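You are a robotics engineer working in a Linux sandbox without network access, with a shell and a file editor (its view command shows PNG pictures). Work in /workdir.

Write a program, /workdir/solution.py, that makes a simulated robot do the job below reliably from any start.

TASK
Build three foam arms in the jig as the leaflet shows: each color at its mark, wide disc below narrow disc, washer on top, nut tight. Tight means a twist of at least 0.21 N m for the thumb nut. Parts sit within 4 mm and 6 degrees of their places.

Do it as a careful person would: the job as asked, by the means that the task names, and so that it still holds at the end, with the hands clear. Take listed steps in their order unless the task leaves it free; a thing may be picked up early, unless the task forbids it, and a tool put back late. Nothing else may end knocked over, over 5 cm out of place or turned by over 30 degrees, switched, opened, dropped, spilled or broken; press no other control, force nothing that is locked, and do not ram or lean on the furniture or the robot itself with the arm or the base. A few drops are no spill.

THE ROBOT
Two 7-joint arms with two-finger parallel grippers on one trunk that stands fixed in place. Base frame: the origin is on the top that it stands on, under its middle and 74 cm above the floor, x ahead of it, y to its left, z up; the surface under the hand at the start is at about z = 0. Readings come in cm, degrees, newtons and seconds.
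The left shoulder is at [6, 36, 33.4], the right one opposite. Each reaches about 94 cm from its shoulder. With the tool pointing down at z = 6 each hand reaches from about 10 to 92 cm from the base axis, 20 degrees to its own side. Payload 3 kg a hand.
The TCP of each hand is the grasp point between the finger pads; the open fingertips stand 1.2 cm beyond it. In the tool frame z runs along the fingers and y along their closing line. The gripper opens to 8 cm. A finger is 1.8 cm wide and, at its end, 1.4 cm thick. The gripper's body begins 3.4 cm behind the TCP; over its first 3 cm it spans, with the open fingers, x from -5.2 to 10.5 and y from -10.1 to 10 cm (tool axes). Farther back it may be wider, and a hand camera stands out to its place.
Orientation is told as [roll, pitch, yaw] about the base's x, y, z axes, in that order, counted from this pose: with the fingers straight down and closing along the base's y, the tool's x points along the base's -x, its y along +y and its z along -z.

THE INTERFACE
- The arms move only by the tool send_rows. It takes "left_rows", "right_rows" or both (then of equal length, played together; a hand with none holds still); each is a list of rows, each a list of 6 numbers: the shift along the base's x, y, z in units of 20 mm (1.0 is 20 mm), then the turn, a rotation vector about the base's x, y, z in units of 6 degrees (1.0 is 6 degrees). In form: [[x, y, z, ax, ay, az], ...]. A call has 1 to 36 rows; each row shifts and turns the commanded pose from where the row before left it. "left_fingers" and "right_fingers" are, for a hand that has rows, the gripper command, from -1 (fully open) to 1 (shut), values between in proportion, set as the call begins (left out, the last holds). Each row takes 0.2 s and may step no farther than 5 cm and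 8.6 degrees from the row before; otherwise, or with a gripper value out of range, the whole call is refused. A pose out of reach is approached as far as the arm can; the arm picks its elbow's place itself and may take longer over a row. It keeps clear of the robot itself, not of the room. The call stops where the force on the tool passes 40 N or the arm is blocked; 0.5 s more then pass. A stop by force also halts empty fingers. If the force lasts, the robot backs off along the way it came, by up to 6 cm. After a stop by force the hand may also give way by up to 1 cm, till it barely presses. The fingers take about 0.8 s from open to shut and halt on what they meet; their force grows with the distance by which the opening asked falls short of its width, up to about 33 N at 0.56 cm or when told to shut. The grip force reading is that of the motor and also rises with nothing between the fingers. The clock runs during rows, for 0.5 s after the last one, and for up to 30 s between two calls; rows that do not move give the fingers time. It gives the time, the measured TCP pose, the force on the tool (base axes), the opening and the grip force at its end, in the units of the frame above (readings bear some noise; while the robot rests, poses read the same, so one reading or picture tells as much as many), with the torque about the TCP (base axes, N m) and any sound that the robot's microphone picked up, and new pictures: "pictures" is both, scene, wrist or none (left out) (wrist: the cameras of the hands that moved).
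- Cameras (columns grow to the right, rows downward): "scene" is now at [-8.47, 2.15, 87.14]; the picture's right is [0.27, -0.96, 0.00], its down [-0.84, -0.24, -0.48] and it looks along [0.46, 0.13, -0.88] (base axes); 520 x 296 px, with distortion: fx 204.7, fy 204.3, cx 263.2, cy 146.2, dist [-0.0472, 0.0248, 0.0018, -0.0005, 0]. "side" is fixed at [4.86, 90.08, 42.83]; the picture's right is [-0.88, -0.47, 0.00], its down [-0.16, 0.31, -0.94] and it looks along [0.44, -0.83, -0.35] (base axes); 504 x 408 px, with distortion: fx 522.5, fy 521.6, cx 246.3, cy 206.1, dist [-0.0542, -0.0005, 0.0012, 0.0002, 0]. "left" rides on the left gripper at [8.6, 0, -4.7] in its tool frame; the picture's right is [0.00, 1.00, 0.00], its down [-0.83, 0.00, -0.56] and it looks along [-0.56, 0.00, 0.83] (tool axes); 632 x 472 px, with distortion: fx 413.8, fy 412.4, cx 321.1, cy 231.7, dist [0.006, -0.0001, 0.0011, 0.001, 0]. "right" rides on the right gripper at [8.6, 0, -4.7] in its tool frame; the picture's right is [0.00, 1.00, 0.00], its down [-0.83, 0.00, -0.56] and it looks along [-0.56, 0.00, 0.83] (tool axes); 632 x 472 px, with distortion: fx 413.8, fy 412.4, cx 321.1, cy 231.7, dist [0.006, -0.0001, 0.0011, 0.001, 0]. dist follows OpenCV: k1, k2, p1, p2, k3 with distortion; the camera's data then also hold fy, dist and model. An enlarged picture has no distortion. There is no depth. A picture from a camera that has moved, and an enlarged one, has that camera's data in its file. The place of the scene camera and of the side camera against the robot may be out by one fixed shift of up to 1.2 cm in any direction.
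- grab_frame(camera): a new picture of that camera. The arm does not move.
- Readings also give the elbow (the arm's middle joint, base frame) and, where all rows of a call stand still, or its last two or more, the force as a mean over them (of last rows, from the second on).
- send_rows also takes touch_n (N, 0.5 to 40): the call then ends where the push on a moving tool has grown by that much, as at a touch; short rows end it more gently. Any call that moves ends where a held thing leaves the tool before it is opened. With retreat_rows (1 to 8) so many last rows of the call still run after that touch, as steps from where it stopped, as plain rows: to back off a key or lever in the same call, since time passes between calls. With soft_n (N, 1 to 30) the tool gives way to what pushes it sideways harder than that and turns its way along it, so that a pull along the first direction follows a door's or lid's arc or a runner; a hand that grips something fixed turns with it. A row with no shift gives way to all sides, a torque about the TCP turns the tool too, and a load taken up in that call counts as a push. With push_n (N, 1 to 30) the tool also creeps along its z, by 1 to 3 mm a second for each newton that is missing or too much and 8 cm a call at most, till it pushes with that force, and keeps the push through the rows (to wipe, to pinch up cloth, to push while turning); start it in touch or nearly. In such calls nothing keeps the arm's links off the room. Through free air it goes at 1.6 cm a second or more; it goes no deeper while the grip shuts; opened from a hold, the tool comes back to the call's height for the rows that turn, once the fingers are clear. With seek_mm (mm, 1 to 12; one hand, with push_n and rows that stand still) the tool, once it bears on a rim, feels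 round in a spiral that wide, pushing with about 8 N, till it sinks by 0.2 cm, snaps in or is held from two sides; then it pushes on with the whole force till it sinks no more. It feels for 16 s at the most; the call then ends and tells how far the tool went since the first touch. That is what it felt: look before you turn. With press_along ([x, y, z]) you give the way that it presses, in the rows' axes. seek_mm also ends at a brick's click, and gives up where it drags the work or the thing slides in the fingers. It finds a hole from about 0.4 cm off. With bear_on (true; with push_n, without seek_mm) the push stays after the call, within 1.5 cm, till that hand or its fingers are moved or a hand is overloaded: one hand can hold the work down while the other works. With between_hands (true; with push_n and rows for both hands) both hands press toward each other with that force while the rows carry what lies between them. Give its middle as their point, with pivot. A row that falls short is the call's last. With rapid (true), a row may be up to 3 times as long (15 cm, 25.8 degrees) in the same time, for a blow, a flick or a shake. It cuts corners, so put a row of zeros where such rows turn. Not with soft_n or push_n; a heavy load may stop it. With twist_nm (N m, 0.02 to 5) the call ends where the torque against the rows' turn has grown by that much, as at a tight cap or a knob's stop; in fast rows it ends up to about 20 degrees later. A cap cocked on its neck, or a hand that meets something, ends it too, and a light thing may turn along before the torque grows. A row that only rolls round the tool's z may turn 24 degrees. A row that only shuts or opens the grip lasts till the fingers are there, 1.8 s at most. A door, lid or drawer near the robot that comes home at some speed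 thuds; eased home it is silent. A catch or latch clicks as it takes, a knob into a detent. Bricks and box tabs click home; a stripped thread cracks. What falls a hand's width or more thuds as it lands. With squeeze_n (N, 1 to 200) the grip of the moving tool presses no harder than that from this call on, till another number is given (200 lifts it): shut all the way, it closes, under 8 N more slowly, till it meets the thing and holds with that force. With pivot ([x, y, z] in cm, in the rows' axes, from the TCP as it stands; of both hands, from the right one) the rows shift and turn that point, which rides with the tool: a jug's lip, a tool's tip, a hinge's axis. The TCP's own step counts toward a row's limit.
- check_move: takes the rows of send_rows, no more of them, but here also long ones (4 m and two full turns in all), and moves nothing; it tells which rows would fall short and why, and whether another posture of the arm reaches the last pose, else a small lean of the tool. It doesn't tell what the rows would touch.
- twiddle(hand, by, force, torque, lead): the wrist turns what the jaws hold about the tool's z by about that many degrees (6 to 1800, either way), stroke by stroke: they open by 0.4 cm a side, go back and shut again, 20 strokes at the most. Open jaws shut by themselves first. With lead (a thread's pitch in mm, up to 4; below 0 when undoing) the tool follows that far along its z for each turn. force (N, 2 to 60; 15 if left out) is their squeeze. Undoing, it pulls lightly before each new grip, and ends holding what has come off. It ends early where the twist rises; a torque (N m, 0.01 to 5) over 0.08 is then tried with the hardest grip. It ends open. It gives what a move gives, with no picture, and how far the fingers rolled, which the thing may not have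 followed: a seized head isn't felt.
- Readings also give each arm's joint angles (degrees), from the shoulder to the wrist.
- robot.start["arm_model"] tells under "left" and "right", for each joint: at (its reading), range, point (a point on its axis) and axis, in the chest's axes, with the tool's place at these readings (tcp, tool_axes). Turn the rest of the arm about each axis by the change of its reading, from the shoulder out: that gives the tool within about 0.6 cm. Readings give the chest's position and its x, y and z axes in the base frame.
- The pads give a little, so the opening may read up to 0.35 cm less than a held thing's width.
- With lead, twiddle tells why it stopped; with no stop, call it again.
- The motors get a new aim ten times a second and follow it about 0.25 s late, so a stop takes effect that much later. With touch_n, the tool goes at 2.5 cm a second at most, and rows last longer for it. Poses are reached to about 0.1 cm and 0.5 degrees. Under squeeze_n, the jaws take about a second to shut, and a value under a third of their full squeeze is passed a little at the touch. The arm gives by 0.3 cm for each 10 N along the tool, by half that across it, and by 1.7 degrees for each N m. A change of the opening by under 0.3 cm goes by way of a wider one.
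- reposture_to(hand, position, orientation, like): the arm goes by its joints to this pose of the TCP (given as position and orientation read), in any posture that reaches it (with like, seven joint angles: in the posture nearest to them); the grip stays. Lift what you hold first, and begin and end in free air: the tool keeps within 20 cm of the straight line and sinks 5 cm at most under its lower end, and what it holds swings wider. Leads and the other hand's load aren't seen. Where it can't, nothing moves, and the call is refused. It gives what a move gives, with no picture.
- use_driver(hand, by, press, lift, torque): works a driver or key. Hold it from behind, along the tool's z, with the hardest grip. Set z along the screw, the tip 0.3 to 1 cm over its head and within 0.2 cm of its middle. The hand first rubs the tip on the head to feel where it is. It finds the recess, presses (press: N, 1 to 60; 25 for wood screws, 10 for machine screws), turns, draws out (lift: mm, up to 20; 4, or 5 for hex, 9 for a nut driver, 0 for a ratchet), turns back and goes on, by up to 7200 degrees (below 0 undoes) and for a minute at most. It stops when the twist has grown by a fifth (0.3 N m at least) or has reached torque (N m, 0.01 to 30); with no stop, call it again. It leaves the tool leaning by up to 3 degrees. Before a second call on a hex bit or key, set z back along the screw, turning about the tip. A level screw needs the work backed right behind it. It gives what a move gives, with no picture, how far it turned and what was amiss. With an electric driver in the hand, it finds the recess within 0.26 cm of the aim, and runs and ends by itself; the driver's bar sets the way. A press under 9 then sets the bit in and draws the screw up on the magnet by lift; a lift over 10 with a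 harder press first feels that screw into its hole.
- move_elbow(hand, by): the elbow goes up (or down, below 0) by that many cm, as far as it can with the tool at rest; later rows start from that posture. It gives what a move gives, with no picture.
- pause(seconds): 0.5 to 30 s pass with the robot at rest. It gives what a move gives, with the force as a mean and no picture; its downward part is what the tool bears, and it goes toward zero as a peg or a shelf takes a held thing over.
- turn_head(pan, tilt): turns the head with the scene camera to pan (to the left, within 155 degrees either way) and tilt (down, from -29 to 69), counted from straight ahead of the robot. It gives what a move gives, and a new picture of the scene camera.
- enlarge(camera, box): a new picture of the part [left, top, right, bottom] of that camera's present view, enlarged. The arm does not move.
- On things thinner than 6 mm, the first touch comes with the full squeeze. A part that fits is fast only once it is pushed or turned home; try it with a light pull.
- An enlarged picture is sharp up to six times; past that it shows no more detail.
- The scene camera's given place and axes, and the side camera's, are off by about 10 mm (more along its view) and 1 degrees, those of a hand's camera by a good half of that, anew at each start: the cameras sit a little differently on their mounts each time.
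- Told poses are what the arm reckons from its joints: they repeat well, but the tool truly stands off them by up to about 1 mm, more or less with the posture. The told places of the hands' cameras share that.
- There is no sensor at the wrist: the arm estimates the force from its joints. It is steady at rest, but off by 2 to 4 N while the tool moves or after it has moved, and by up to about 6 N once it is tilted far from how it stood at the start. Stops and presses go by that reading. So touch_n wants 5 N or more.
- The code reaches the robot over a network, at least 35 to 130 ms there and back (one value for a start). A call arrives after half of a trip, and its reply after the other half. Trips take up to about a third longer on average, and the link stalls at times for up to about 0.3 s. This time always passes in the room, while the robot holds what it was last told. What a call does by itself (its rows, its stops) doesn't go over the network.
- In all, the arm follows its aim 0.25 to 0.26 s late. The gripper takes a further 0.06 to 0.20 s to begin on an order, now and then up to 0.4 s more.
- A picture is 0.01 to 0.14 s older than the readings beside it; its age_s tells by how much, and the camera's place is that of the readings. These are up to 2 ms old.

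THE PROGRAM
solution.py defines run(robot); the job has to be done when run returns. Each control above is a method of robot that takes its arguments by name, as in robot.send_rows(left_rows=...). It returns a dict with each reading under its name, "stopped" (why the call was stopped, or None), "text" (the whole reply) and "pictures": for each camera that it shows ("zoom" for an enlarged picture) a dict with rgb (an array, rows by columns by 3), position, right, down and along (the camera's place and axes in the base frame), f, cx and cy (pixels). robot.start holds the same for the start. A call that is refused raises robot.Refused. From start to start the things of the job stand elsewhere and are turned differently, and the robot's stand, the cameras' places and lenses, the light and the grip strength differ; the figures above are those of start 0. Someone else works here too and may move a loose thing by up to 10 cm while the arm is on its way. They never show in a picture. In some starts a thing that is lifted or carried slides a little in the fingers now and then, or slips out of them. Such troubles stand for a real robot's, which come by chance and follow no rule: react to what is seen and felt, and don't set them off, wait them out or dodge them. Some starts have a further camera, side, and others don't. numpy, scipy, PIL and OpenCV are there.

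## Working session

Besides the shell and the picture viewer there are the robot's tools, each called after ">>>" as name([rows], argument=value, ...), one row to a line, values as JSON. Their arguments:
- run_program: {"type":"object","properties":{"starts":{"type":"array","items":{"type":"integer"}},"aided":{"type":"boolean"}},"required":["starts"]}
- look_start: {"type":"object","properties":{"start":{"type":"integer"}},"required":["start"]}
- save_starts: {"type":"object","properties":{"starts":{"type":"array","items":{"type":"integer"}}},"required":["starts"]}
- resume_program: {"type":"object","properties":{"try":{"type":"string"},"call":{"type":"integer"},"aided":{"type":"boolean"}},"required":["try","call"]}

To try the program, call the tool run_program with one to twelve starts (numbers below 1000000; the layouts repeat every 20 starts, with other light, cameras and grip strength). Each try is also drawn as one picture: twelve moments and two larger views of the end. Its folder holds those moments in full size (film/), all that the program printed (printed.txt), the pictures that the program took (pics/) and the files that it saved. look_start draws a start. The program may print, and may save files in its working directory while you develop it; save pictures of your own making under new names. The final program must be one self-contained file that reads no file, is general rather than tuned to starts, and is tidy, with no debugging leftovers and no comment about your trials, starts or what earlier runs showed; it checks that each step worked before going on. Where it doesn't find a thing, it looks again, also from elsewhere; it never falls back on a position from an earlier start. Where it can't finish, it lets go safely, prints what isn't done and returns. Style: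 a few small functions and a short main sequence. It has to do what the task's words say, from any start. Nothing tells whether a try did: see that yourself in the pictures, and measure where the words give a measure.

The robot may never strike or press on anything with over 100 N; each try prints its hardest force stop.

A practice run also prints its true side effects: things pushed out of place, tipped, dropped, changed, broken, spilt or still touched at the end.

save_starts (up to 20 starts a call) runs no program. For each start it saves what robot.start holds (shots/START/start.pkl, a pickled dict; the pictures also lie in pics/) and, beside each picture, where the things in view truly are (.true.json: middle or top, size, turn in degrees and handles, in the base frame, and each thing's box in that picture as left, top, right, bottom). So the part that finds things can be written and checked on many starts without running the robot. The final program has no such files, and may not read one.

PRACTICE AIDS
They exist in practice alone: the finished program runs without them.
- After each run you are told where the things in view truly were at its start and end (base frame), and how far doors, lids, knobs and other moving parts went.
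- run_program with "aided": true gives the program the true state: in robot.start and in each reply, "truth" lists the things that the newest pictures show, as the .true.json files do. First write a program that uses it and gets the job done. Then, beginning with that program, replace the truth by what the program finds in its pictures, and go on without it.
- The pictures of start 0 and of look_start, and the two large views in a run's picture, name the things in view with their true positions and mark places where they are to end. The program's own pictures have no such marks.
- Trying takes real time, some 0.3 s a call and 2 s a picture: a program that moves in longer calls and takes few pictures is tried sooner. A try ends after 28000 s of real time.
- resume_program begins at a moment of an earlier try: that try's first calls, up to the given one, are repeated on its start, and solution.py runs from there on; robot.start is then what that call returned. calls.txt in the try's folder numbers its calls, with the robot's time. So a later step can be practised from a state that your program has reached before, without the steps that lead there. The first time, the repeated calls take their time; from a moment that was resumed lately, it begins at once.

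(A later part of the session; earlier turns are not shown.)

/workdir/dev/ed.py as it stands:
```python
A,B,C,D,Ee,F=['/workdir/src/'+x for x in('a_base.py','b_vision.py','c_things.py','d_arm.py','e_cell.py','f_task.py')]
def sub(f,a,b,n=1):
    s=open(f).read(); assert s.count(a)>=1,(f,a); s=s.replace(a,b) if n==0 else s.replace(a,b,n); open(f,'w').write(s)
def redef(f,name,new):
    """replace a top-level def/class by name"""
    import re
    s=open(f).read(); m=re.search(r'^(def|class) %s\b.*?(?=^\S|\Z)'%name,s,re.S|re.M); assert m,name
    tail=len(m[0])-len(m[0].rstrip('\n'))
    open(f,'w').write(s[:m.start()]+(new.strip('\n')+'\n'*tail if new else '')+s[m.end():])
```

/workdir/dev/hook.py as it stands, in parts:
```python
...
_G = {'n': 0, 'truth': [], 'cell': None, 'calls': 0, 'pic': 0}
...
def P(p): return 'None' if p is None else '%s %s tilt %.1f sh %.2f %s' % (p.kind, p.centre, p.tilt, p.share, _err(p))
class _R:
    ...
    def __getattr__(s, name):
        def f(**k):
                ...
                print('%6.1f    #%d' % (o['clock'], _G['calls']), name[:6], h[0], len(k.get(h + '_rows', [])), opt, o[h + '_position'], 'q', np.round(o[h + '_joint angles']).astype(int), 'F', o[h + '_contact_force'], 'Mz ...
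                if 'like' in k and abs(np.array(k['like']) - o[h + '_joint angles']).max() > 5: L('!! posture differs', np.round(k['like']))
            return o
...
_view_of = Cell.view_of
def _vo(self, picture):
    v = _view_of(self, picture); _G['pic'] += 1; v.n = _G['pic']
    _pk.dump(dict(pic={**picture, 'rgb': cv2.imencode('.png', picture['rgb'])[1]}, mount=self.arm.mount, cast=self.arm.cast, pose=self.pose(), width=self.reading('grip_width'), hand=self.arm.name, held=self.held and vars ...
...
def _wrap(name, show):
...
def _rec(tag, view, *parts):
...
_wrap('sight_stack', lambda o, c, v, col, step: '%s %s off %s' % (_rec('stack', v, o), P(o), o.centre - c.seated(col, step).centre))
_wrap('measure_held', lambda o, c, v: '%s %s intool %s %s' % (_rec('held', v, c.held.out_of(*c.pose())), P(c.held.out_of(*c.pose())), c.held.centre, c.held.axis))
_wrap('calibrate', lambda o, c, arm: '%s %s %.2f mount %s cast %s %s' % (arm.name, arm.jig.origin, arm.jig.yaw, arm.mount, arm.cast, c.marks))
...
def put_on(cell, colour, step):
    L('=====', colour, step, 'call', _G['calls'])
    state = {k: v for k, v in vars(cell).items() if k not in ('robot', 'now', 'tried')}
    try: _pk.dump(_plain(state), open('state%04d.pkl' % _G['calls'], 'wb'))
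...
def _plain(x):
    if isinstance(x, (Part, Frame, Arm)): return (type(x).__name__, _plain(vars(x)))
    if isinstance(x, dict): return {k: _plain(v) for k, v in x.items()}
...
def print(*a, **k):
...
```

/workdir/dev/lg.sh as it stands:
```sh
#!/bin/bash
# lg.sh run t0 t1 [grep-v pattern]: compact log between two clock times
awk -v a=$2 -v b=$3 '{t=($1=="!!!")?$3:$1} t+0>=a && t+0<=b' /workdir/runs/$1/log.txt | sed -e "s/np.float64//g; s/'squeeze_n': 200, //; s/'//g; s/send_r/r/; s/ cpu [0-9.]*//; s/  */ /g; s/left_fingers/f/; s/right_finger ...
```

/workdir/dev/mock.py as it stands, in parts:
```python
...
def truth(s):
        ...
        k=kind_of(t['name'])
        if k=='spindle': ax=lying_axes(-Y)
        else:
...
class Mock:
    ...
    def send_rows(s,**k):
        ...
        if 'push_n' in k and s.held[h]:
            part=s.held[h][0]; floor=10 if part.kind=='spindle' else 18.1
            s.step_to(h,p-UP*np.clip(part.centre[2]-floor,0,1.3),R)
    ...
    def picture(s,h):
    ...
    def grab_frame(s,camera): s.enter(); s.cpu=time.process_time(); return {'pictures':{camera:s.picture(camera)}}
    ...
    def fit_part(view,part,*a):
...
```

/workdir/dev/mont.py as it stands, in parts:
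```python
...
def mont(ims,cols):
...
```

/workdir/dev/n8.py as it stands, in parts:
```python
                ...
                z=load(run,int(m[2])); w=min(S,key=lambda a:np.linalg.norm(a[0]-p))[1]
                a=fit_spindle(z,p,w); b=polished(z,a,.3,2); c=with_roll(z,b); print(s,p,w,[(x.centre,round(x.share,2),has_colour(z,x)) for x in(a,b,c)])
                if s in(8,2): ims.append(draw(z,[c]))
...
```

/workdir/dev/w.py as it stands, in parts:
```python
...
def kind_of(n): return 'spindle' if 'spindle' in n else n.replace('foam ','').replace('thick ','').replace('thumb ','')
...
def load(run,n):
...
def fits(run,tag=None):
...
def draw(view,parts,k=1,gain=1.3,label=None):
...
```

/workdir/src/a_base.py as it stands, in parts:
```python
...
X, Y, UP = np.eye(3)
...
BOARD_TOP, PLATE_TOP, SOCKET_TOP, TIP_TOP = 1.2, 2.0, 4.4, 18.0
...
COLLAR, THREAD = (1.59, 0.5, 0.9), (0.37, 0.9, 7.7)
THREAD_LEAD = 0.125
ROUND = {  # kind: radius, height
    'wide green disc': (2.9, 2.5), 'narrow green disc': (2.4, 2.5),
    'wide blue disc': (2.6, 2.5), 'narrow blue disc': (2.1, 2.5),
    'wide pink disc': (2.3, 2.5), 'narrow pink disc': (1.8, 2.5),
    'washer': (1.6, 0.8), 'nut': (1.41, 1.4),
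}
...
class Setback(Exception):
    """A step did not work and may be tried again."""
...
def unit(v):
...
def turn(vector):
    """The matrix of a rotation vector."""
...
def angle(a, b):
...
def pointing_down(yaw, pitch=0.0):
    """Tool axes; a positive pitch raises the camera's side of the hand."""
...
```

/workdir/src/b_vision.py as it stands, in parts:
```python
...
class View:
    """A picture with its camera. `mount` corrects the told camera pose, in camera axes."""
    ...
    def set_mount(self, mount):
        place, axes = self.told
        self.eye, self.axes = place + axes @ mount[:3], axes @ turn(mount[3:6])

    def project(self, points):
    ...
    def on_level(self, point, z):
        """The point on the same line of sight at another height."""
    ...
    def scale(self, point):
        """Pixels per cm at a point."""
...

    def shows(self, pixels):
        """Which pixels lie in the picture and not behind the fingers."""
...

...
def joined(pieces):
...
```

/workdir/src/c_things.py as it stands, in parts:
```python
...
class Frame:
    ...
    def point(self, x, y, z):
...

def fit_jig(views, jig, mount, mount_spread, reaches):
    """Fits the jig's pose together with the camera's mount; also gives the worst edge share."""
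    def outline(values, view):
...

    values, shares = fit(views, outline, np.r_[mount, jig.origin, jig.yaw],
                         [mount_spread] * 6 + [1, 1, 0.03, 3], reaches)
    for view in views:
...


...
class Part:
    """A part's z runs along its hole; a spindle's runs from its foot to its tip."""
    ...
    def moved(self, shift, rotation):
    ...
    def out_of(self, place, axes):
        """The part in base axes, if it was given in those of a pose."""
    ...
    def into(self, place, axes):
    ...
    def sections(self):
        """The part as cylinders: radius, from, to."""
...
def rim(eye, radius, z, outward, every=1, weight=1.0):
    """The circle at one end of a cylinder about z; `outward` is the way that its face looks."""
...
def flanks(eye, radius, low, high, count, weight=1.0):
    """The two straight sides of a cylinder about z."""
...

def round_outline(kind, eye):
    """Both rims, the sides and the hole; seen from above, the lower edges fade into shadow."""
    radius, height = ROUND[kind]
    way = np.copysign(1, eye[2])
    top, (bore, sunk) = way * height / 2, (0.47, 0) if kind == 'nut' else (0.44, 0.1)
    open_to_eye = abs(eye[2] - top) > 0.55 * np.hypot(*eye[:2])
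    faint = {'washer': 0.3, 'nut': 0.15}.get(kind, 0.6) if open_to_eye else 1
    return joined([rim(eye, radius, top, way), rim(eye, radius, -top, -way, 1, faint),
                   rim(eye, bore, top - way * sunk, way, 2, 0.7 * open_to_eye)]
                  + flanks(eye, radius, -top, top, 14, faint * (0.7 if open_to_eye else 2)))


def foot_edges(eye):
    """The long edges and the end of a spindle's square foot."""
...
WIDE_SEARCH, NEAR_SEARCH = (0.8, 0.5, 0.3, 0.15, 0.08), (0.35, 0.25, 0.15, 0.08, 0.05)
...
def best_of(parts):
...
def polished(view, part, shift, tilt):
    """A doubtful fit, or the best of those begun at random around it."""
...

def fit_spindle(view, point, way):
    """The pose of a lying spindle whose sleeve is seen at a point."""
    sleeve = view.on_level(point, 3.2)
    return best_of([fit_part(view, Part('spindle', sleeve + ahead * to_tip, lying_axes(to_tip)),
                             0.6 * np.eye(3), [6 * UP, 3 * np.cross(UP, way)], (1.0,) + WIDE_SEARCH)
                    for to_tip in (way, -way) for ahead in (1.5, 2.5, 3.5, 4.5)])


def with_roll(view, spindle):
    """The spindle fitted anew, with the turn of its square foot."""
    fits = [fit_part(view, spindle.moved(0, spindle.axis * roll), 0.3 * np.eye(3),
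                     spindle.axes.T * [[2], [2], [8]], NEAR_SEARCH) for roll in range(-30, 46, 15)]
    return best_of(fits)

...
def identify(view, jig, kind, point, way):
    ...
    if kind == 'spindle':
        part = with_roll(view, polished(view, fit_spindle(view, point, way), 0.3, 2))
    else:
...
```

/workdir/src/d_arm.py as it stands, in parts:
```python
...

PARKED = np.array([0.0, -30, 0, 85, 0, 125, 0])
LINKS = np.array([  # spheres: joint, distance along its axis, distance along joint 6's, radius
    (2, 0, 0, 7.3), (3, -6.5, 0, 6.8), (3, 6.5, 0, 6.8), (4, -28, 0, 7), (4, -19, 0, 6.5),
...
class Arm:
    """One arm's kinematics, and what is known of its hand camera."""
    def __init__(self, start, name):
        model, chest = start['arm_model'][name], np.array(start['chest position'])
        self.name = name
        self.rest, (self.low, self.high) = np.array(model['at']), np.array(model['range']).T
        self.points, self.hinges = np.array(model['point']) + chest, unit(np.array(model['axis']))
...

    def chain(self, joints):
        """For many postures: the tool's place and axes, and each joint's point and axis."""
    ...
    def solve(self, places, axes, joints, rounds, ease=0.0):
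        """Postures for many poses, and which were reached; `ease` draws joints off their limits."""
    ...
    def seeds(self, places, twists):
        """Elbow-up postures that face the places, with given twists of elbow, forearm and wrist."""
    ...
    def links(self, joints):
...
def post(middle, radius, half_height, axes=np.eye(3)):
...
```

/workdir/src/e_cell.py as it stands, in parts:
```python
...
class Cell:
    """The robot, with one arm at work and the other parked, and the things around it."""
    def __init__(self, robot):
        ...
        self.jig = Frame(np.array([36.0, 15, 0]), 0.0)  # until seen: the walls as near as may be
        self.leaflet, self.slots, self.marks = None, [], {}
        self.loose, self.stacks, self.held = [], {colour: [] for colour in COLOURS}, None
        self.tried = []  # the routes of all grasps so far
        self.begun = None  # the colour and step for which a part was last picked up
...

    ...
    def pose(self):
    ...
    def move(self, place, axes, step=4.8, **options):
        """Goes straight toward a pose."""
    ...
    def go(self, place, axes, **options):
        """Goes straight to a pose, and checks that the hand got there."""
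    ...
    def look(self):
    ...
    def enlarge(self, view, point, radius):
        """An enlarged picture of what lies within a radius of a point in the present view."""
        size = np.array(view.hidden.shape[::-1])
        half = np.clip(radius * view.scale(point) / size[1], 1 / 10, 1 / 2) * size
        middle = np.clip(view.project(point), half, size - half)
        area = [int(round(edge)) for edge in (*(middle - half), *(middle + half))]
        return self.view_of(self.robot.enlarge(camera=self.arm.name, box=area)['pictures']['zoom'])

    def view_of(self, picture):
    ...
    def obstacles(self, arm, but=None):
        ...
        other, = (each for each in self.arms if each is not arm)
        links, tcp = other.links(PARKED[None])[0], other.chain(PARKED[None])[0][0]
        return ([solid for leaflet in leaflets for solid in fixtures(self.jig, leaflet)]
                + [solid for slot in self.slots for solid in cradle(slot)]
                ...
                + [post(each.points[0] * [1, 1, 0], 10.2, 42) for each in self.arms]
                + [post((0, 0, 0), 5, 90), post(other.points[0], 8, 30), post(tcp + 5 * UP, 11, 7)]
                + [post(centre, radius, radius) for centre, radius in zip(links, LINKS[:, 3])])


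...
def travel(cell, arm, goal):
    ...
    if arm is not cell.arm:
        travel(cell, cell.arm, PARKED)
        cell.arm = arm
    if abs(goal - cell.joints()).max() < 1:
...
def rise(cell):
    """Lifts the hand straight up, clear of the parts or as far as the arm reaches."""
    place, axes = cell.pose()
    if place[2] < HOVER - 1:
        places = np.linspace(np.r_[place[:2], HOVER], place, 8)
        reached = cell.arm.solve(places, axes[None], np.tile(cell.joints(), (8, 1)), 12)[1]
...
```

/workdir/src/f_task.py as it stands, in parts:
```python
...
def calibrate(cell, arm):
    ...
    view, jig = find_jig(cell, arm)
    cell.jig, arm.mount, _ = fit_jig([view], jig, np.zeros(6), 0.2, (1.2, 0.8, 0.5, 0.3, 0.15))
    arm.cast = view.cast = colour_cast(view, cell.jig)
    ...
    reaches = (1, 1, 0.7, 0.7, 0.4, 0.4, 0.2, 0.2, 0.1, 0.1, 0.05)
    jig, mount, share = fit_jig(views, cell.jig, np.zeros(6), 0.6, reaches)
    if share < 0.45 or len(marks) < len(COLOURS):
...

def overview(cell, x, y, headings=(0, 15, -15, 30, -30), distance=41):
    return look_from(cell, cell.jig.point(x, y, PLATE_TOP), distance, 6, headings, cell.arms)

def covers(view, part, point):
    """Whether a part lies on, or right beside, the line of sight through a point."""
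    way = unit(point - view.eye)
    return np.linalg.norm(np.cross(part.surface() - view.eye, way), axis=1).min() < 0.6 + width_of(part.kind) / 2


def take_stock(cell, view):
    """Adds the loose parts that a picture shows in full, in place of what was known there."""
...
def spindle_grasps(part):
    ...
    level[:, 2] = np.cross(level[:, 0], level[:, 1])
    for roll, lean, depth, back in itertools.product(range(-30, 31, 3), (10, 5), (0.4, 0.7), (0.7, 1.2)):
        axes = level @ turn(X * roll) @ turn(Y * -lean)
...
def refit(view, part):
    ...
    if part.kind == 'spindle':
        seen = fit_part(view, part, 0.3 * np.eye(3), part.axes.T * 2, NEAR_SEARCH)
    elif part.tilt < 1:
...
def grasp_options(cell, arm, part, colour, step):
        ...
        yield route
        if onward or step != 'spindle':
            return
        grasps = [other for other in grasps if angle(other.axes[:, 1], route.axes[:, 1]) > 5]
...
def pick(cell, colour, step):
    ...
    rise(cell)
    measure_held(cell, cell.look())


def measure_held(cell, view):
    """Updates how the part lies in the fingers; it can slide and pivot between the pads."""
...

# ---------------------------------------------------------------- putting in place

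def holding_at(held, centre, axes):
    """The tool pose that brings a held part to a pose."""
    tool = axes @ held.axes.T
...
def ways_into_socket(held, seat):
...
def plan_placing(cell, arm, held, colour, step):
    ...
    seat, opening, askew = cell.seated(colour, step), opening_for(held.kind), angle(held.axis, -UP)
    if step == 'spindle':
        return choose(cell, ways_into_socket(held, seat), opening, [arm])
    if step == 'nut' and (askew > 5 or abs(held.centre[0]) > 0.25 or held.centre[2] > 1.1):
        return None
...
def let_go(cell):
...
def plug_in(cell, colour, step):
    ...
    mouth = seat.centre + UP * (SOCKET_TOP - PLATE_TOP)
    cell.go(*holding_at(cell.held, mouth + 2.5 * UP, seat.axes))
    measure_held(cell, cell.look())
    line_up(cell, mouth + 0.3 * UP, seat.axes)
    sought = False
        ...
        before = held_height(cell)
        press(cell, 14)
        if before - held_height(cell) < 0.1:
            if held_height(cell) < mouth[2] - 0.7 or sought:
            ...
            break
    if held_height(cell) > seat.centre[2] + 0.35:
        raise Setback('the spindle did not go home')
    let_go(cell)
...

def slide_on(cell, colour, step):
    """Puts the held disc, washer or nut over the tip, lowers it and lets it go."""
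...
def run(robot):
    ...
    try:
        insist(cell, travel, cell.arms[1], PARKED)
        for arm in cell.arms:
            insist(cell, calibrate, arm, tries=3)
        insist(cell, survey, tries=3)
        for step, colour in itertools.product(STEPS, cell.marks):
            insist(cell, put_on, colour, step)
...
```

```bash
cd /workdir && Q=1 W=260 bash dev/lg.sh 016_start17 598 612 "identify" | head -8;  grep -E "^38[2-6]" runs/016_start17/calls.txt | cut -c1-330; echo; W=170 bash dev/lg.sh 016_start10 417 451 "identify.*(None|disc|nut|washer)" | tail -12; grep -c "posture differs" runs/016_start*/log.txt; grep -h -B1 "posture differs" runs/016_start{2,4,8,10}/log.txt | cut -c1-200 | head
```

```text
 598.3 #385 repost r 0 [50.6, -8.5, 55.4] q [23 -4 7 90 3 95 29] F [0.9, 0.6, -1.2] Mz 0.23 w 7.96
 600.4 #386 repost r 0 [33.19, 6.08, 23.67] q [ 35 0 22 133 4 49 53] F [0.8, 1.1, -0.2] Mz 0.15 w 7.96
 598.3 !! posture differs [ 56. 0. 0. 133. 5. 49. 53.]
 600.4 sight_stack v176 spindle [36.02 5.88 10.01] tilt 0.0 sh 0.18 ERR [-0.08 -9.12 0.01] tt 0 off [ 0.02 -0.13 0. ]
 602.8 #388 repost r 0 [34.56, 3.61, 23.65] q [ 34 -1 21 134 0 51 -6] F [0.7, -0.6, 0.5] Mz 0.17 w 7.96
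 600.4 !! posture differs [ 54. -1. 0. 134. -1. 51. -5.]
 602.8 sight_stack v177 spindle [35.93 6.07 10.01] tilt 0.0 sh 0.11 ERR [-0.17 -8.93 0.01] tt 0 off [-0.06 0.06 0. ]
 608.0 #390 repost r 0 [37.46, 8.44, 23.65] q [ 44 4 11 129 -1 42 -185] F [1.5, -0.5, 0.3] Mz 0.03 w 7.96
382 596.4 s send_rows
383 596.5 s grab_frame
384 598.3 s reposture_to
385 600.4 s reposture_to
386 600.5 s grab_frame

 427.2 sight_stack v285 spindle [30.99 -8.83 10.04] tilt 0.0 sh 0.17 ERR [-0.01 -8.83 0.04] tt 0 off [-0.04 0.06 0. ]
 430.9 #424 repost r 0 [29.56, -6.55, 23.61] F [0.2, -1.9, 2.3] Mz -0.06 w 7.97
 430.9 sight_stack v286 spindle [31.15 -8.92 10.04] tilt 0.0 sh 0.17 ERR [ 0.15 -8.92 0.04] tt 0 off [ 0.13 -0.02 0. ]
 433.4 #426 repost r 0 [32.0, 0.0, 34.53] F [-0.2, -1.9, 0.7] Mz -0.14 w 7.97
 433.4 identify v293 spindle [19.51 -9.42 2.4 ] -> spindle [19.29 -6.74 2.89] tilt 84.6 sh 0.96 ERR [0.09 0.06 0.19] tt 85
 444.9 #440 repost r 0 [18.35, -7.12, 24.0] F [2.1, -1.4, 2.0] Mz 0.15 w 7.97
 446.4 #441 r r 4 {f: -1.0} [18.37, -7.14, 9.47] F [0.4, -1.8, 1.3] Mz 0.24 w 7.97
 446.4 refit v300 spindle [19.23 -6.68 2.85] tilt 84.6 sh 0.84 ERR [0.03 0.12 0.15] tt 85 moved [-0.05 0.07 -0.04]
 447.9 #443 r r 1 {f: 0.05} [18.61, -7.21, 7.37] F [1.2, -2.8, 2.2] Mz -0.01 w 3.75
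 447.9 refit v301 spindle [19.25 -6.69 2.81] tilt 84.7 sh 0.88 ERR [0.05 0.11 0.11] tt 85 moved [ 0.02 -0.01 -0.04]
 450.3 #445 r r 5 {touch_n: 12} [19.04, -7.31, 4.27] F [-0.3, -0.8, 4.4] Mz 0.13 w 3.76 stopped in row 5 (right hand): the force on the tool changed by as much as was ask
!!! At 450 s: the hand fell short of its aim (stopped in row 5 (right hand): the force on the tool changed by as much as was asked; 
runs/016_start0/log.txt:0
runs/016_start10/log.txt:6
runs/016_start17/log.txt:16
runs/016_start2/log.txt:6
runs/016_start4/log.txt:5
runs/016_start8/log.txt:10
  14.4    #9 repost r 0 {} [27.48, 2.8, 17.81] q [ 50  -3  11 148   2  35 105] F [-0.1, -1.5, -0.5] Mz -0.01 w 8.0
  11.9 !! posture differs [ 60.  -2.   1. 148.   0.  35. 106.]
--
  23.4    #15 repost l 0 {} [27.59, -3.12, 17.8] q [ 42  -2  19 147   2  35 105] F [0.7, 0.9, 1.7] Mz 0.04 w 8.0
  20.6 !! posture differs [ 61.  -2.   1. 147.   0.  35. 106.]
  25.8    #17 repost l 0 {} [29.93, -0.41, 18.33] q [ 39  -1  14 142  16  48  42] F [0.9, 0.0, -1.6] Mz 0.03 w 8.0
  23.4 !! posture differs [ 53.  -1.   0. 143.  15.  48.  42.]
--
 124.0    #199 repost r 0 {} [22.01, 14.06, 34.47] q [ 54   3   9 113  25  78  56] F [-1.0, 0.9, -0.1] Mz -0.01 w 8.0
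 115.4 !! posture differs [ 64.   3.  -0. 113.  26.  79.  55.]
```

```bash
cd /workdir && cat > dev/n9.py <<'EOF'
import sys,re,json; sys.path.insert(0,'/workdir/dev')
from w import *
run='016_start10'
ims=[draw(load(run,n),[p for t,k,ps in fits(run) if k==n for p in ps[:1]]) for n in (293,300,301)]
v=load(run,301); print([(kind_of(t['name']),t['centre'],t['tilt']) for t in v.truth if np.linalg.norm(np.array(t['centre'])-[19,-7,2])<12]); print(v.d['pose'])
print({kind_of(t['name']):t['size'] for t in load(run,9).truth})
cv2.imwrite('/workdir/m.png',mont([cv2.resize(i,(500,374)) for i in ims],3))
EOF
python3 dev/n9.py;  W=150 bash dev/lg.sh 016_start10 433 434 "None"
```

```text
[('spindle', [19.2, -6.8, 2.7], 85), ('narrow pink disc', [19.7, -16.3, 2.5], 0), ('nut', [21.5, 2.4, 1.9], 0), ('nut', [17.2, -8.9, 1.9], 0)]
(array([18.61, -7.21,  7.37]), array([[-0.23,  0.96,  0.17],
       [ 0.97,  0.24, -0.04],
       [-0.08,  0.16, -0.98]]))
{'spindle': [3.1, 3.1, 16.0], 'wide green disc': [5.8, 5.8, 2.5], 'narrow green disc': [4.8, 4.8, 2.5], 'washer': [3.2, 3.0, 0.8], 'wide blue disc': [5.2, 5.2, 2.5], 'narrow blue disc': [4.2, 4.2, 2.5], 'wide pink disc': [4.6, 4.6, 2.5], 'narrow pink disc': [3.6, 3.6, 2.5], 'nut': [2.8, 2.8, 1.4], 'arm jig': [27.0, 9.0, 3.2]}
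 433.4 #426 repost r 0 [32.0, 0.0, 34.53] F [-0.2, -1.9, 0.7] Mz -0.14 w 7.97
 433.4 identify v288 wide green disc [ 40.91 -16.22 2.4 ] -> narrow green disc [ 40.8 -15.93 2.45] tilt 0.0 sh 1.00 ERR [ 0.1 0.07 -0.05] tt 0
 433.4 identify v289 wide blue disc [ 34.31 -20.22 2.4 ] -> wide blue disc [ 34.18 -19.94 2.45] tilt 0.0 sh 0.99 ERR [ 0.08 0.06 -0.05] tt 0
 433.4 identify v290 wide pink disc [ 19.71 -16.42 2.4 ] -> narrow pink disc [ 19.73 -16.18 2.45] tilt 0.0 sh 0.97 ERR [ 0.03 0.12 -0.05] tt 0
 433.4 identify v293 spindle [19.51 -9.42 2.4 ] -> spindle [19.29 -6.74 2.89] tilt 84.6 sh 0.96 ERR [0.09 0.06 0.19] tt 85
 433.4 identify v294 washer [37.91 10.38 2.4 ] -> washer [38.17 10.54 1.6 ] tilt 0.0 sh 0.97 ERR [0.07 0.14 0. ] tt 0
 433.4 identify v295 washer [38.71 19.38 2.4 ] -> washer [38.86 19.68 1.6 ] tilt 0.0 sh 0.97 ERR [0.06 0.18 0. ] tt 0
 433.4 identify v296 nut [19.11 7.58 2.4 ] -> nut [19.01 7.6 1.9 ] tilt 0.0 sh 0.97 ERR [ 0.01 0.1 -0. ] tt 0
 433.4 identify v297 nut [21.71 2.38 2.4 ] -> nut [21.52 2.5 1.9 ] tilt 0.0 sh 0.98 ERR [ 0.02 0.1 -0. ] tt 0
```

View /workdir/m.png

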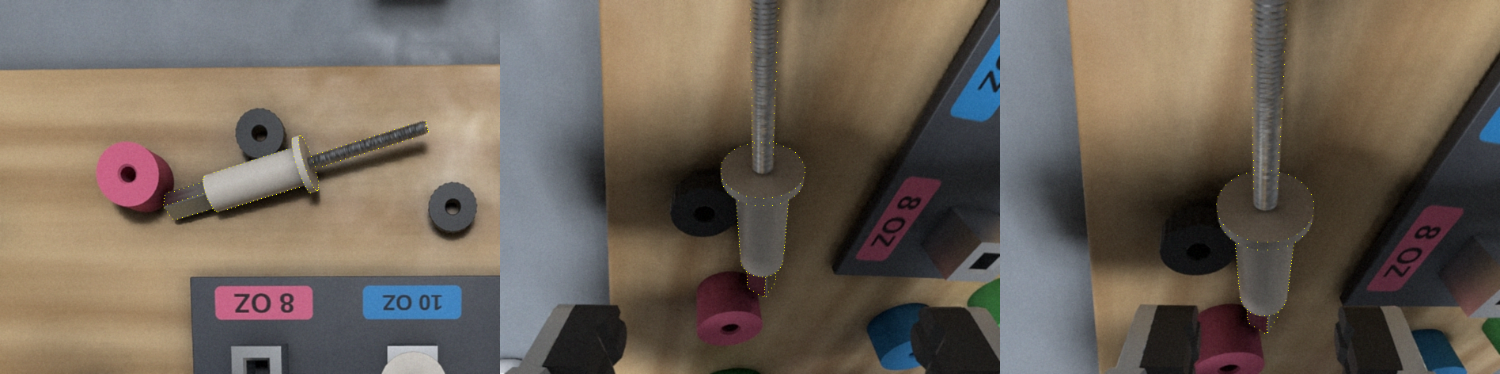

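```bash
cd /workdir && for s in 0 2 4 8 10 17; do echo "-- $s"; awk '/=====/{p=($4=="spindle"); if(p) printf "\n  %s:", $3} p&&/push_n/{ match($0,/\} \[[^]]*\]/); split(substr($0,RSTART+3,RLENGTH-4),a,", "); printf " %s%.2f", ($0~/seek/?"S":""), a[3]}' runs/016_start$s/log.txt | grep -v ':$' | head -7 | cut -c1-110; done; W=150 bash dev/lg.sh 016_start0 92 108 | head -16
```

```text
-- 0

  green: 11.59 11.32 11.05 10.74 10.38 9.99
  green: 11.29 10.60 9.92 9.51 9.51
  blue: 11.63 11.61 S11.52 11.50
  blue: 11.63 11.63 S11.45 11.41
  blue: 11.38 11.38 S11.41 11.40
  blue: 11.45 11.45 S11.23 11.22
-- 2

  green: 10.91 9.52 9.39
  blue: 11.08 10.16 9.41
  pink: 11.02 10.26 9.65 9.28
-- 4

  green: 9.43 9.42
  blue: 9.55 9.54
  pink: 11.73 11.73 S9.34
-- 8

  green: 11.86 11.86 S9.49
  blue: 11.60 11.60 S11.53 11.53
  blue: 10.89 9.86 9.50
  pink: 11.07 10.32 9.47 9.38
-- 10

  green: 11.80 11.80 S9.39 9.38
  blue: 11.24 10.29 9.43 9.42
  pink: 11.72 11.72 S10.16 9.91 9.83
  pink: 11.69 11.68 S11.63 11.62
  pink: 11.64 11.64 S9.19
-- 17

  green: 11.61 11.61 S11.48 11.47
  green: 11.43 11.43 S11.25 11.24
  green: 11.19 11.19 S11.01 10.99
  green: 11.91 11.91 S9.52 9.50
  blue: 11.63 11.63 S9.97 9.66 9.52 9.44
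  pink: 11.52 11.52 S11.38 11.37
 92.3 #92 r l 4 [36.15, 19.47, 14.2] F [-0.6, 2.3, 0.5] Mz 0.34 w 2.05
 92.3 held v56 spindle [36.04 18.94 14.81] tilt 0.1 sh 0.80 ERR [0.04 0.04 0.11] tt 0 intool [ 0.7 -0.03 0.41] [ 0.98 0. -0.19]
 93.3 #94 r l 1 [36.27, 19.57, 12.16] F [0.4, 5.1, 1.7] Mz 0.38 w 2.05
 94.1 #95 r l 1 [36.14, 19.5, 12.19] F [-0.2, 4.9, 0.8] Mz 0.34 w 2.05
 96.0 #96 r l 6 {push_n: 14} [36.19, 19.55, 11.29] F [0.8, 4.1, 3.7] Mz 0.24 w 2.05
 97.8 #97 r l 6 {push_n: 14} [36.16, 19.55, 10.6] F [-0.6, 3.0, 4.6] Mz 0.31 w 2.05
 99.7 #98 r l 6 {push_n: 14} [36.16, 19.55, 9.92] F [-1.5, 3.6, 4.4] Mz 0.44 w 2.05
 101.5 #99 r l 6 {push_n: 14} [36.16, 19.58, 9.51] F [-1.2, 4.2, 10.2] Mz 0.31 w 2.05
 103.3 #100 r l 6 {push_n: 14} [36.16, 19.59, 9.51] F [-2.0, 4.0, 14.7] Mz 0.34 w 2.05
 105.2 #101 r l 1 {f: 0.05} [36.15, 19.59, 9.51] F [-1.0, 4.0, 2.3] Mz 0.42 w 3.74
 106.2 #102 r l 2 [37.49, 24.27, 10.2] F [0.6, 4.4, 0.5] Mz 0.33 w 3.74
 108.0 #103 r l 1 {f: -1.0} [37.49, 24.28, 10.18] F [0.7, 4.4, 0.8] Mz 0.3 w 8.0
 108.0 sight_stack v57 spindle [36.01 19.03 10. ] tilt 0.0 sh 0.76 ERR [0.01 0.03 0. ] tt 0 off [-0.04 0.02 0. ]
```

```bash
cd /workdir && cat > dev/n7.py <<'EOF'
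import sys,re,json; sys.path.insert(0,'/workdir/dev')
from w import *
st=pickle.load(open('/workdir/shots/0/start.pkl','rb')); arm=Arm(st,'left')
for eye in ((13,73,45),(12,70,44)):
    eye=np.array(eye,float); d=unit(np.array([35,5,9.])-eye)
    head=np.degrees(np.arctan2(d[1],d[0])); slant=angle(d,-UP)
    R=pointing_down(head,angle(arm.sight,UP)-slant); place=eye-R@arm.lens
    tw=np.array([(-20,0,-150),(-30,0,-150)])
    q=arm.seeds(np.tile(place,(len(tw),1)),tw); q,ok=arm.solve(np.tile(place,(len(tw),1)),np.tile(R,(len(tw),1,1)),q,50,.3)
    for a in q[ok]: print(eye,place,a.round(),'elbow',arm.chain(a[None])[2][0,3])
EOF
python3 dev/n7.py; cat dev/mockall.sh
```

```text
[13. 73. 45.] [16.02 63.66 44.98] [ -54.  -34.  -20.  131.    7.  104. -141.] elbow [-2.82 28.59 63.98]
[13. 73. 45.] [16.02 63.66 44.98] [ -41.  -38.  -30.  131.    3.  104. -134.] elbow [-7.05 30.27 62.81]
[12. 70. 44.] [15.27 60.74 43.95] [ -54.  -40.  -20.  137.    6.  104. -137.] elbow [-4.82 25.86 62.52]
[12. 70. 44.] [15.27 60.74 43.95] [ -40.  -45.  -30.  137.    1.  103. -129.] elbow [-9.83 28.08 60.87]
export OMP_NUM_THREADS=1 OPENBLAS_NUM_THREADS=1; cd /workdir
python3 -u dev/mock.py $1 > /tmp/m1.txt 2>&1 &
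python3 -u dev/mock.py $2 > /tmp/m2.txt 2>&1; wait
grep -v "released nut" /tmp/m1.txt /tmp/m2.txt -h | cut -c1-130 | head -${3:-70}
```

```bash
cd /workdir && cp -r src /tmp/src_016 && cat > /tmp/e1.py <<'EOF'
import sys; sys.path.insert(0,'/workdir/dev')
from ed import *
# --- nut's wheel
sub(A,"THREAD_LEAD = 0.125\n","THREAD_LEAD, NUT_WHEEL = 0.125, 1.0\n")
redef(C,'round_outline','''
def round_outline(kind, eye):
    """Both rims, the sides and the hole; seen from above, the lower edges fade into shadow."""
    radius, height = ROUND[kind]
    way = np.copysign(1, eye[2])
    depth, bore, sunk = (NUT_WHEEL, 0.47, 0) if kind == 'nut' else (height, 0.44, 0.1)
    near, far = way * height / 2, way * (height / 2 - depth)
    open_to_eye = abs(eye[2] - near) > 0.55 * np.hypot(*eye[:2])
    faint = (0.6 if 'disc' in kind else 0.3) if open_to_eye else 1
    return joined([rim(eye, radius, near, way), rim(eye, radius, far, -way, 1, faint),
                   rim(eye, bore, near - way * sunk, way, 2, 0.7 * open_to_eye)]
                  + flanks(eye, radius, far, near, 14, faint * (0.7 if open_to_eye else 2)))
''')
# --- spindle direction
redef(C,'lying_axes','''
def lying_axes(way):
    """A spindle's axes as it lies in the rack, on a flat of its foot."""
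    return np.array([np.cross(UP, way), UP, way]).T
''')
redef(C,'fit_spindle','''
def fit_spindle(view, point, way):
    """The pose of a lying spindle whose sleeve is seen at a point, running roughly one way."""
    sleeve, fits = view.on_level(point, 3.2), []
    for yaw in (0, 12, -12, 24, -24):
        along = turn(UP * yaw) @ way
        fits += [fit_part(view, Part('spindle', sleeve + ahead * to_tip, lying_axes(to_tip)),
                          0.6 * np.eye(3), [6 * UP, 3 * np.cross(UP, along)], (1.0,) + WIDE_SEARCH)
                 for to_tip in (along, -along) for ahead in (1.5, 2.5, 3.5, 4.5)]
        if best_of(fits).share > 0.75:
            break
    return polished(view, best_of(fits), 0.3, 2)
''')
redef(C,'with_roll','')
sub(C,"part = with_roll(view, polished(view, fit_spindle(view, point, way), 0.3, 2))","part = fit_spindle(view, point, way)")
# --- watcher
sub(D,"PARKED = np.array([0.0, -30, 0, 85, 0, 125, 0])\n",
"""PARKED = {  # the right arm waits high up, the left one at the side with its camera on the jig
    'right': (0, -30, 0, 85, 0, 125, 0), 'left': (-48, -38, -24, 133, 5, 104, -136)}
""")
sub(D,"        self.name = name\n","        self.name, self.parked = name, np.array(PARKED[name], float)\n")
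sub(B,"""        place, axes = self.told
        self.eye,""","""        (place, axes), self.mount = self.told, mount
        self.eye,""")
sub(B,"""    def shows(self""",'''    def area(self, point, radius):
        """The part of the picture, in its own proportions, that holds a ball round a point."""
        size = np.array(self.hidden.shape[::-1])
        half = np.clip(radius * self.scale(point) / size[1], 1 / 10, 1 / 2) * size
        middle = np.clip(self.project(point), half, size - half)
        return [int(round(edge)) for edge in (*(middle - half), *(middle + half))]

    def shows(self''')
sub(Ee,'''        size = np.array(view.hidden.shape[::-1])
        half = np.clip(radius * view.scale(point) / size[1], 1 / 10, 1 / 2) * size
        middle = np.clip(view.project(point), half, size - half)
        area = [int(round(edge)) for edge in (*(middle - half), *(middle + half))]
        return self.view_of(self.robot.enlarge(camera=self.arm.name, box=area)['pictures']['zoom'])
''','''        reply = self.robot.enlarge(camera=self.arm.name, box=view.area(point, radius))
        return self.view_of(reply['pictures']['zoom'])

    def look_across(self, point, radius):
        """An enlarged picture of a point over the jig, by the camera of the parked left hand."""
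        reply = self.robot.enlarge(camera='left', box=self.outlook.area(point, radius))
        return View(reply['pictures']['zoom'], self.outlook.mount, self.outlook.cast)
''')
sub(Ee,"        self.leaflet, self.slots, self.marks = None, [], {}\n","        self.leaflet, self.slots, self.marks = None, [], {}\n        self.outlook = None  # the whole view of the parked left hand\n")
sub(Ee,"        links, tcp = other.links(PARKED[None])[0], other.chain(PARKED[None])[0][0]\n",
"        (links,), ((tcp,), (tool,), _, _) = other.links(other.parked[None]), other.chain(other.parked[None])\n")
sub(Ee,"post(tcp + 5 * UP, 11, 7)]","post(tcp - 5 * tool[:, 2], 11, 7, tool)]")
sub(Ee,"travel(cell, cell.arm, PARKED)","travel(cell, cell.arm, cell.arm.parked)")
sub(F,"    travel(cell, cell.arm, PARKED)\n","    travel(cell, cell.arm, cell.arm.parked)\n")
sub(F,"""        insist(cell, travel, cell.arms[1], PARKED)
        for arm in cell.arms:
            insist(cell, calibrate, arm, tries=3)
        insist(cell, survey, tries=3)
""","""        for arm in reversed(cell.arms):
            insist(cell, calibrate, arm, tries=3)
        insist(cell, calibrate_outlook, tries=3)
        insist(cell, survey, tries=3)
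""")
sub(C,'''def fit_jig(views, jig, mount, mount_spread, reaches):
    """Fits the jig's pose together with the camera's mount; also gives the worst edge share."""''',
'''def fit_jig(views, jig, mount, spreads, reaches):
    """Fits the camera's mount and the jig's pose, each within its spread; also gives the worst share."""''')
sub(C,"[mount_spread] * 6 + [1, 1, 0.03, 3], reaches)","np.r_[[spreads[0]] * 6, spreads[1] * np.array([1, 1, 0.03, 3])], reaches)")
sub(F,"np.zeros(6), 0.2, (1.2,","np.zeros(6), (0.2, 1), (1.2,")
sub(F,"np.zeros(6), 0.6, reaches)","np.zeros(6), (0.6, 1), reaches)")
sub(F,"def overview(",'''def calibrate_outlook(cell):
    """Brings the view of the parked left hand into line with the right arm's reckoning of the jig."""
    right, left = cell.arms
    cell.outlook = View(cell.robot.grab_frame(camera='left')['pictures']['left'], left.mount, left.cast)
    view = cell.look_across(right.jig.point(-1, 0, PLATE_TOP), 9)
    _, mount, share = fit_jig([view], right.jig, left.mount, (0.15, 0.001), (0.5,) + NEAR_SEARCH)
    if share < 0.4:
        raise Setback('the jig was not made out from the side')
    cell.outlook.set_mount(mount)


def overview(''')
redef(F,'covers','''
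def covers(view, part, point):
    """Whether a part lies on the line of sight through a point."""
    way = unit(point - view.eye)
    return any(np.linalg.norm(np.cross(part.centre + part.axis * z - view.eye, way)) < radius + 0.6
               for radius, low, high in part.sections() for z in np.linspace(low, high, 6))
''')
sub(F,"(10, 5), (0.4, 0.7), (0.7, 1.2)):","(10, 5), (0.4, 0.7), (0.7, 1.2, 2.5, 4)):")
sub(F,"seen = fit_part(view, part, 0.3 * np.eye(3), part.axes.T * 2, NEAR_SEARCH)","seen = fit_part(view, part, 0.3 * np.eye(3), part.axes.T[:2] * 2, NEAR_SEARCH)")
sub(F,"        if onward or step != 'spindle':\n","        if onward or step != 'spindle' or arm.name == 'left':\n")
sub(F,"""    if step == 'spindle':
        return choose(cell, ways_into_socket(held, seat), opening, [arm])
""","""    if step == 'spindle':
        return choose(cell, ways_into_socket(held, seat), opening, [arm]) if arm.name == 'right' else None
""")
sub(F,"    measure_held(cell, cell.look())\n\n\ndef measure_held(cell, view):","    measure_held(cell)\n\n\ndef measure_held(cell):")
sub(F,"""    place, axes = cell.pose()
    part, (x, y, z) = cell.held.out_of(place, axes), axes.T
""","""    view, (place, axes) = cell.look(), cell.pose()
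    part, (x, y, z) = cell.held.out_of(place, axes), axes.T
""")
sub(F,"\n\n# ---------------------------------------------------------------- putting in place\n",'''

def watch_spindle(cell):
    """Measures the spindle over the jig with both hands' cameras; its own cannot see the foot."""
    measure_held(cell)
    place, axes = cell.pose()
    part, across = cell.held.out_of(place, axes), axes[:, 1]
    view, sight = cell.look_across(part.centre, 8.5), axes @ unit(cell.held.centre - cell.arm.lens)
    shifts = [0.3 * sight, 0.08 * np.cross(sight, across), 0.1 * across]
    part = best_of([fit_part(view, part.moved(0, pivot * across), shifts, [4 * across, 0.5 * axes[:, 2]],
                             (0.5,) + NEAR_SEARCH) for pivot in (0, -7, 7)])
    if part.share > 0.4:
        cell.held = part.into(place, axes)


# ---------------------------------------------------------------- putting in place
''')
sub(F,"        measure_held(cell, cell.look())\n        if angle(planned","        (watch_spindle if step == 'spindle' else measure_held)(cell)\n        if angle(planned")
sub(F,"""    cell.go(*holding_at(cell.held, mouth + 2.5 * UP, seat.axes))
    measure_held(cell, cell.look())
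""","""    cell.go(*holding_at(cell.held, mouth + 1.5 * UP, seat.axes))
    watch_spindle(cell)
""")
sub(F,"        press(cell, 14)\n","        press(cell, 14, 10)\n")
sub(F,"""    if held_height(cell) > seat.centre[2] + 0.35:
        raise""","""    watch_spindle(cell)
    if held_height(cell) > seat.centre[2] + 0.35:
        raise""")
redef(F,'slide_on','''
def feel_for_tip(cell, centre, axes):
    """Presses the held part lightly on the tip, then ever farther around it, until it sinks."""
    hand = cell.pose()[1]
    for radius, bearing in [(0, 0)] + list(itertools.product((0.18, 0.34), (0, 180, 60, 240, 120, 300))):
        line_up(cell, centre + 0.35 * UP + turn(UP * bearing) @ unit(np.cross(UP, hand[:, 1])) * radius, axes)
        press(cell, 5, 5)
        if held_height(cell) < centre[2] - 0.35:
            return
    raise Setback(f'the {cell.held.kind} did not go onto the spindle')


def slide_on(cell, colour, step):
    """Puts the held disc, washer or nut over the tip, lowers it and lets it go."""
    goal = carry_over(cell, colour, step)
    tip = tip_of(cell, cell.look(), colour, cell.stacks[colour][-1])
    feel_for_tip(cell, tip + UP * ROUND[goal.kind][1] / 2, goal.axes)
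    if step != 'nut' and held_height(cell) > goal.centre[2] + 0.2:
        place, axes = cell.pose()
        cell.move(place + UP * (goal.centre[2] - held_height(cell)), axes, step=0.4, touch_n=7)
    let_go(cell)
    rise(cell)
''')
EOF
python3 /tmp/e1.py && python3 - <<'EOF'
s=open('/workdir/dev/hook.py').read()
s=s.replace("_wrap('measure_held', lambda o, c, v: '%s %s intool %s %s' % (_rec('held', v, c.held.out_of(*c.pose())),","""_across = Cell.look_across
def _la(self, point, radius):
    reply = self.robot.enlarge(camera='left', box=self.outlook.area(point, radius)); picture = reply['pictures']['zoom']
    v = View(picture, self.outlook.mount, self.outlook.cast); _G['pic'] += 1; v.n = _G['pic']; _G['view'] = v
    _pk.dump(dict(pic={**picture, 'rgb': cv2.imencode('.png', picture['rgb'])[1]}, mount=self.outlook.mount, cast=self.outlook.cast, pose=self.pose(), width=8, hand='watch', held=vars(self.held or Part('nut', UP, np.eye(3))), jig=vars(self.arm.jig or self.jig), truth=_G['truth'], call=_G['calls']), open('v%03d.pkl' % v.n, 'wb'))
    return v
Cell.look_across = _la
_wrap('calibrate_outlook', lambda o, c: 'v%d %s' % (_G['pic'], c.outlook.mount - c.arms[1].mount))
_wrap('watch_spindle', lambda o, c: '%s %s intool %s %s %s' % (_rec('watch', _G['view'], c.held.out_of(*c.pose())), P(c.held.out_of(*c.pose())), c.held.centre, c.held.axis, c.held.axes[1, :2]))
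_wrap('measure_held', lambda o, c: '%s %s intool %s %s' % (_rec('held', _G['view'], c.held.out_of(*c.pose())),""")
s=s.replace("v = _view_of(self, picture); _G['pic'] += 1; v.n = _G['pic']","v = _view_of(self, picture); _G['pic'] += 1; v.n = _G['pic']; _G['view'] = v")
s=s.replace("if k not in ('robot', 'now', 'tried')}","if k not in ('robot', 'now', 'tried')}").replace("(Part, Frame, Arm)","(Part, Frame, Arm, View)")
s=s.replace("if 'like' in k and abs(np.array(k['like']) - o[h + '_joint angles']).max() > 5:","if 'like' in k and abs(np.array(k['like']) - o[h + '_joint angles'])[[1, 3, 5]].max() > 5:")
open('/workdir/dev/hook.py','w').write(s)
EOF
bash dev/mockall.sh "0 1 2 3 4 5 6 7 8 9" "10 11 12 13 14 15 16 17 18 19" 90
```

```text
== start 0 [36. 10.  0.] 15
At 365 s: the washer did not go onto the spindle.
At 408 s: the washer did not go onto the spindle.
At 451 s: the washer did not go onto the spindle.
At 494 s: the washer did not go onto the spindle.
At 537 s: the washer did not go onto the spindle.
At 580 s: the washer did not go onto the spindle.
At 623 s: the washer did not go onto the spindle.
At 666 s: the washer did not go onto the spindle.
At 709 s: the washer did not go onto the spindle.
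At 752 s: the washer did not go onto the spindle.
Not done: green washer, blue washer, pink washer, green nut, blue nut, pink nut
   laid down washer [ 44.  -13.    1.8] tilt 0
   time 765 calls 696 cpu 16 max 3.2
== start 1 [36.  5.  0.] 15
At 365 s: the washer did not go onto the spindle.
At 408 s: the washer did not go onto the spindle.
At 451 s: the washer did not go onto the spindle.
At 494 s: the washer did not go onto the spindle.
At 537 s: the washer did not go onto the spindle.
At 580 s: the washer did not go onto the spindle.
At 623 s: the washer did not go onto the spindle.
At 665 s: the washer did not go onto the spindle.
At 708 s: the washer did not go onto the spindle.
At 751 s: the washer did not go onto the spindle.
Not done: green washer, blue washer, pink washer, green nut, blue nut, pink nut
   laid down washer [ 36.  -18.    1.8] tilt 0
   time 765 calls 702 cpu 18 max 3.6
== start 2 [31.  0.  0.] 15
At 371 s: the washer did not go onto the spindle.
At 414 s: the washer did not go onto the spindle.
At 456 s: the washer did not go onto the spindle.
At 499 s: the washer did not go onto the spindle.
At 542 s: the washer did not go onto the spindle.
At 585 s: the washer did not go onto the spindle.
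At 628 s: the washer did not go onto the spindle.
At 671 s: the washer did not go onto the spindle.
At 714 s: the washer did not go onto the spindle.
At 757 s: the washer did not go onto the spindle.
Not done: green washer, blue washer, pink washer, green nut, blue nut, pink nut
   laid down washer [ 25.  -23.    1.8] tilt 0
   time 772 calls 700 cpu 26 max 7.0
== start 3 [36.  0.  0.] 15
At 380 s: the washer did not go onto the spindle.
At 423 s: the washer did not go onto the spindle.
At 466 s: the washer did not go onto the spindle.
At 509 s: the washer did not go onto the spindle.
At 552 s: the washer did not go onto the spindle.
At 595 s: the washer did not go onto the spindle.
At 637 s: the washer did not go onto the spindle.
At 680 s: the washer did not go onto the spindle.
At 723 s: the washer did not go onto the spindle.
At 766 s: the washer did not go onto the spindle.
Not done: green washer, blue washer, pink washer, green nut, blue nut, pink nut
   laid down washer [ 36.  -23.    1.8] tilt 0
   time 781 calls 703 cpu 21 max 4.1
== start 4 [31.  0.  0.] 15
At 374 s: the washer did not go onto the spindle.
At 417 s: the washer did not go onto the spindle.
At 459 s: the washer did not go onto the spindle.
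At 502 s: the washer did not go onto the spindle.
At 545 s: the washer did not go onto the spindle.
At 588 s: the washer did not go onto the spindle.
At 631 s: the washer did not go onto the spindle.
At 674 s: the washer did not go onto the spindle.
At 717 s: the washer did not go onto the spindle.
At 760 s: the washer did not go onto the spindle.
Not done: green washer, blue washer, pink washer, green nut, blue nut, pink nut
   laid down washer [ 33.  -25.    1.8] tilt 0
   time 776 calls 700 cpu 23 max 6.8
== start 5 [36.  5.  0.] 15
At 372 s: the washer did not go onto the spindle.
At 414 s: the washer did not go onto the spindle.
At 457 s: the washer did not go onto the spindle.
At 500 s: the washer did not go onto the spindle.
At 543 s: the washer did not go onto the spindle.
At 586 s: the washer did not go onto the spindle.
At 629 s: the washer did not go onto the spindle.
At 672 s: the washer did not go onto the spindle.
At 715 s: the washer did not go onto the spindle.
At 758 s: the washer did not go onto the spindle.
Not done: green washer, blue washer, pink washer, green nut, blue nut, pink nut
   laid down washer [ 40.  -18.    1.8] tilt 0
   time 769 calls 701 cpu 17 max 3.7
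== start 6 [36.  5.  0.] 15
At 368 s: the washer did not go onto the spindle.
At 411 s: the washer did not go onto the spindle.
At 454 s: the washer did not go onto the spindle.
At 497 s: the washer did not go onto the spindle.
At 540 s: the washer did not go onto the spindle.
```

```bash
cd /workdir && sed -i "s/floor=10 if part.kind=='spindle' else 18.1/floor={'spindle':10,'nut':18.1,'washer':16.3}.get(part.kind,14.65)/" dev/mock.py && sed -i 's/| cut -c1-130 | head/| cut -c1-130 | tr "\\n" " " | sed "s\/== \/\\n\/g; s\/  *\/ \/g" | cut -c1-260 | head/' dev/mockall.sh && bash dev/mockall.sh "0 1 2 3 4 5 6 7 8 9" "10 11 12 13 14 15 16 17 18 19" 30
```

```text
start 0 [36. 10. 0.] 15 time 761 calls 518 cpu 24 max 3.1 
start 1 [36. 5. 0.] 15 time 752 calls 524 cpu 21 max 3.3 
start 2 [31. 0. 0.] 15 !! row not reached left [16.8 2. 8.6] [ -56.2 -3.6 131.3 163.5 9.9 14.4 -207. ] At 393 s: the hand fell short of its aim (no stop). At 529 s: no clear way was found. !! row not reached left [16.8 2. 8.6] [ -56.2 -3.6 131.3 163.5 9.9 14.4
start 3 [36. 0. 0.] 15 time 765 calls 525 cpu 22 max 3.8 
start 4 [31. 0. 0.] 15 laid down nut [ 39. -23. 2.1] tilt 0 At 661 s: the nut lay badly in the fingers. time 801 calls 546 cpu 36 max 6.4 
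start 5 [36. 5. 0.] 15 time 765 calls 525 cpu 21 max 3.4 
start 6 [36. 5. 0.] 15 time 756 calls 522 cpu 24 max 3.7 
start 7 [36. 5. 0.] 15 time 742 calls 520 cpu 23 max 3.5 
start 8 [36. 5. 0.] 15 time 744 calls 521 cpu 21 max 3.8 
start 9 [36. 5. 0.] 15 time 756 calls 521 cpu 26 max 3.7 
start 10 [31. 0. 0.] 15 time 760 calls 521 cpu 31 max 6.7 
start 11 [36. 5. 0.] 15 time 755 calls 521 cpu 22 max 3.1 
start 12 [36. -5. 0.] 15 time 734 calls 516 cpu 31 max 5.1 
start 13 [36. 5. 0.] 15 time 750 calls 521 cpu 20 max 3.1 
start 14 [36. 5. 0.] 15 time 757 calls 523 cpu 26 max 3.3 
start 15 [36. 5. 0.] 15 time 759 calls 523 cpu 26 max 3.5 
start 16 [36. 5. 0.] 15 time 769 calls 528 cpu 21 max 3.4 
start 17 [36. 15. 0.] 15 time 792 calls 529 cpu 35 max 4.6 
start 18 [36. 0. 0.] 15 time 741 calls 520 cpu 24 max 3.9 
start 19 [36. 5. 0.] 15 time 764 calls 525 cpu 20 max 3.6 
```

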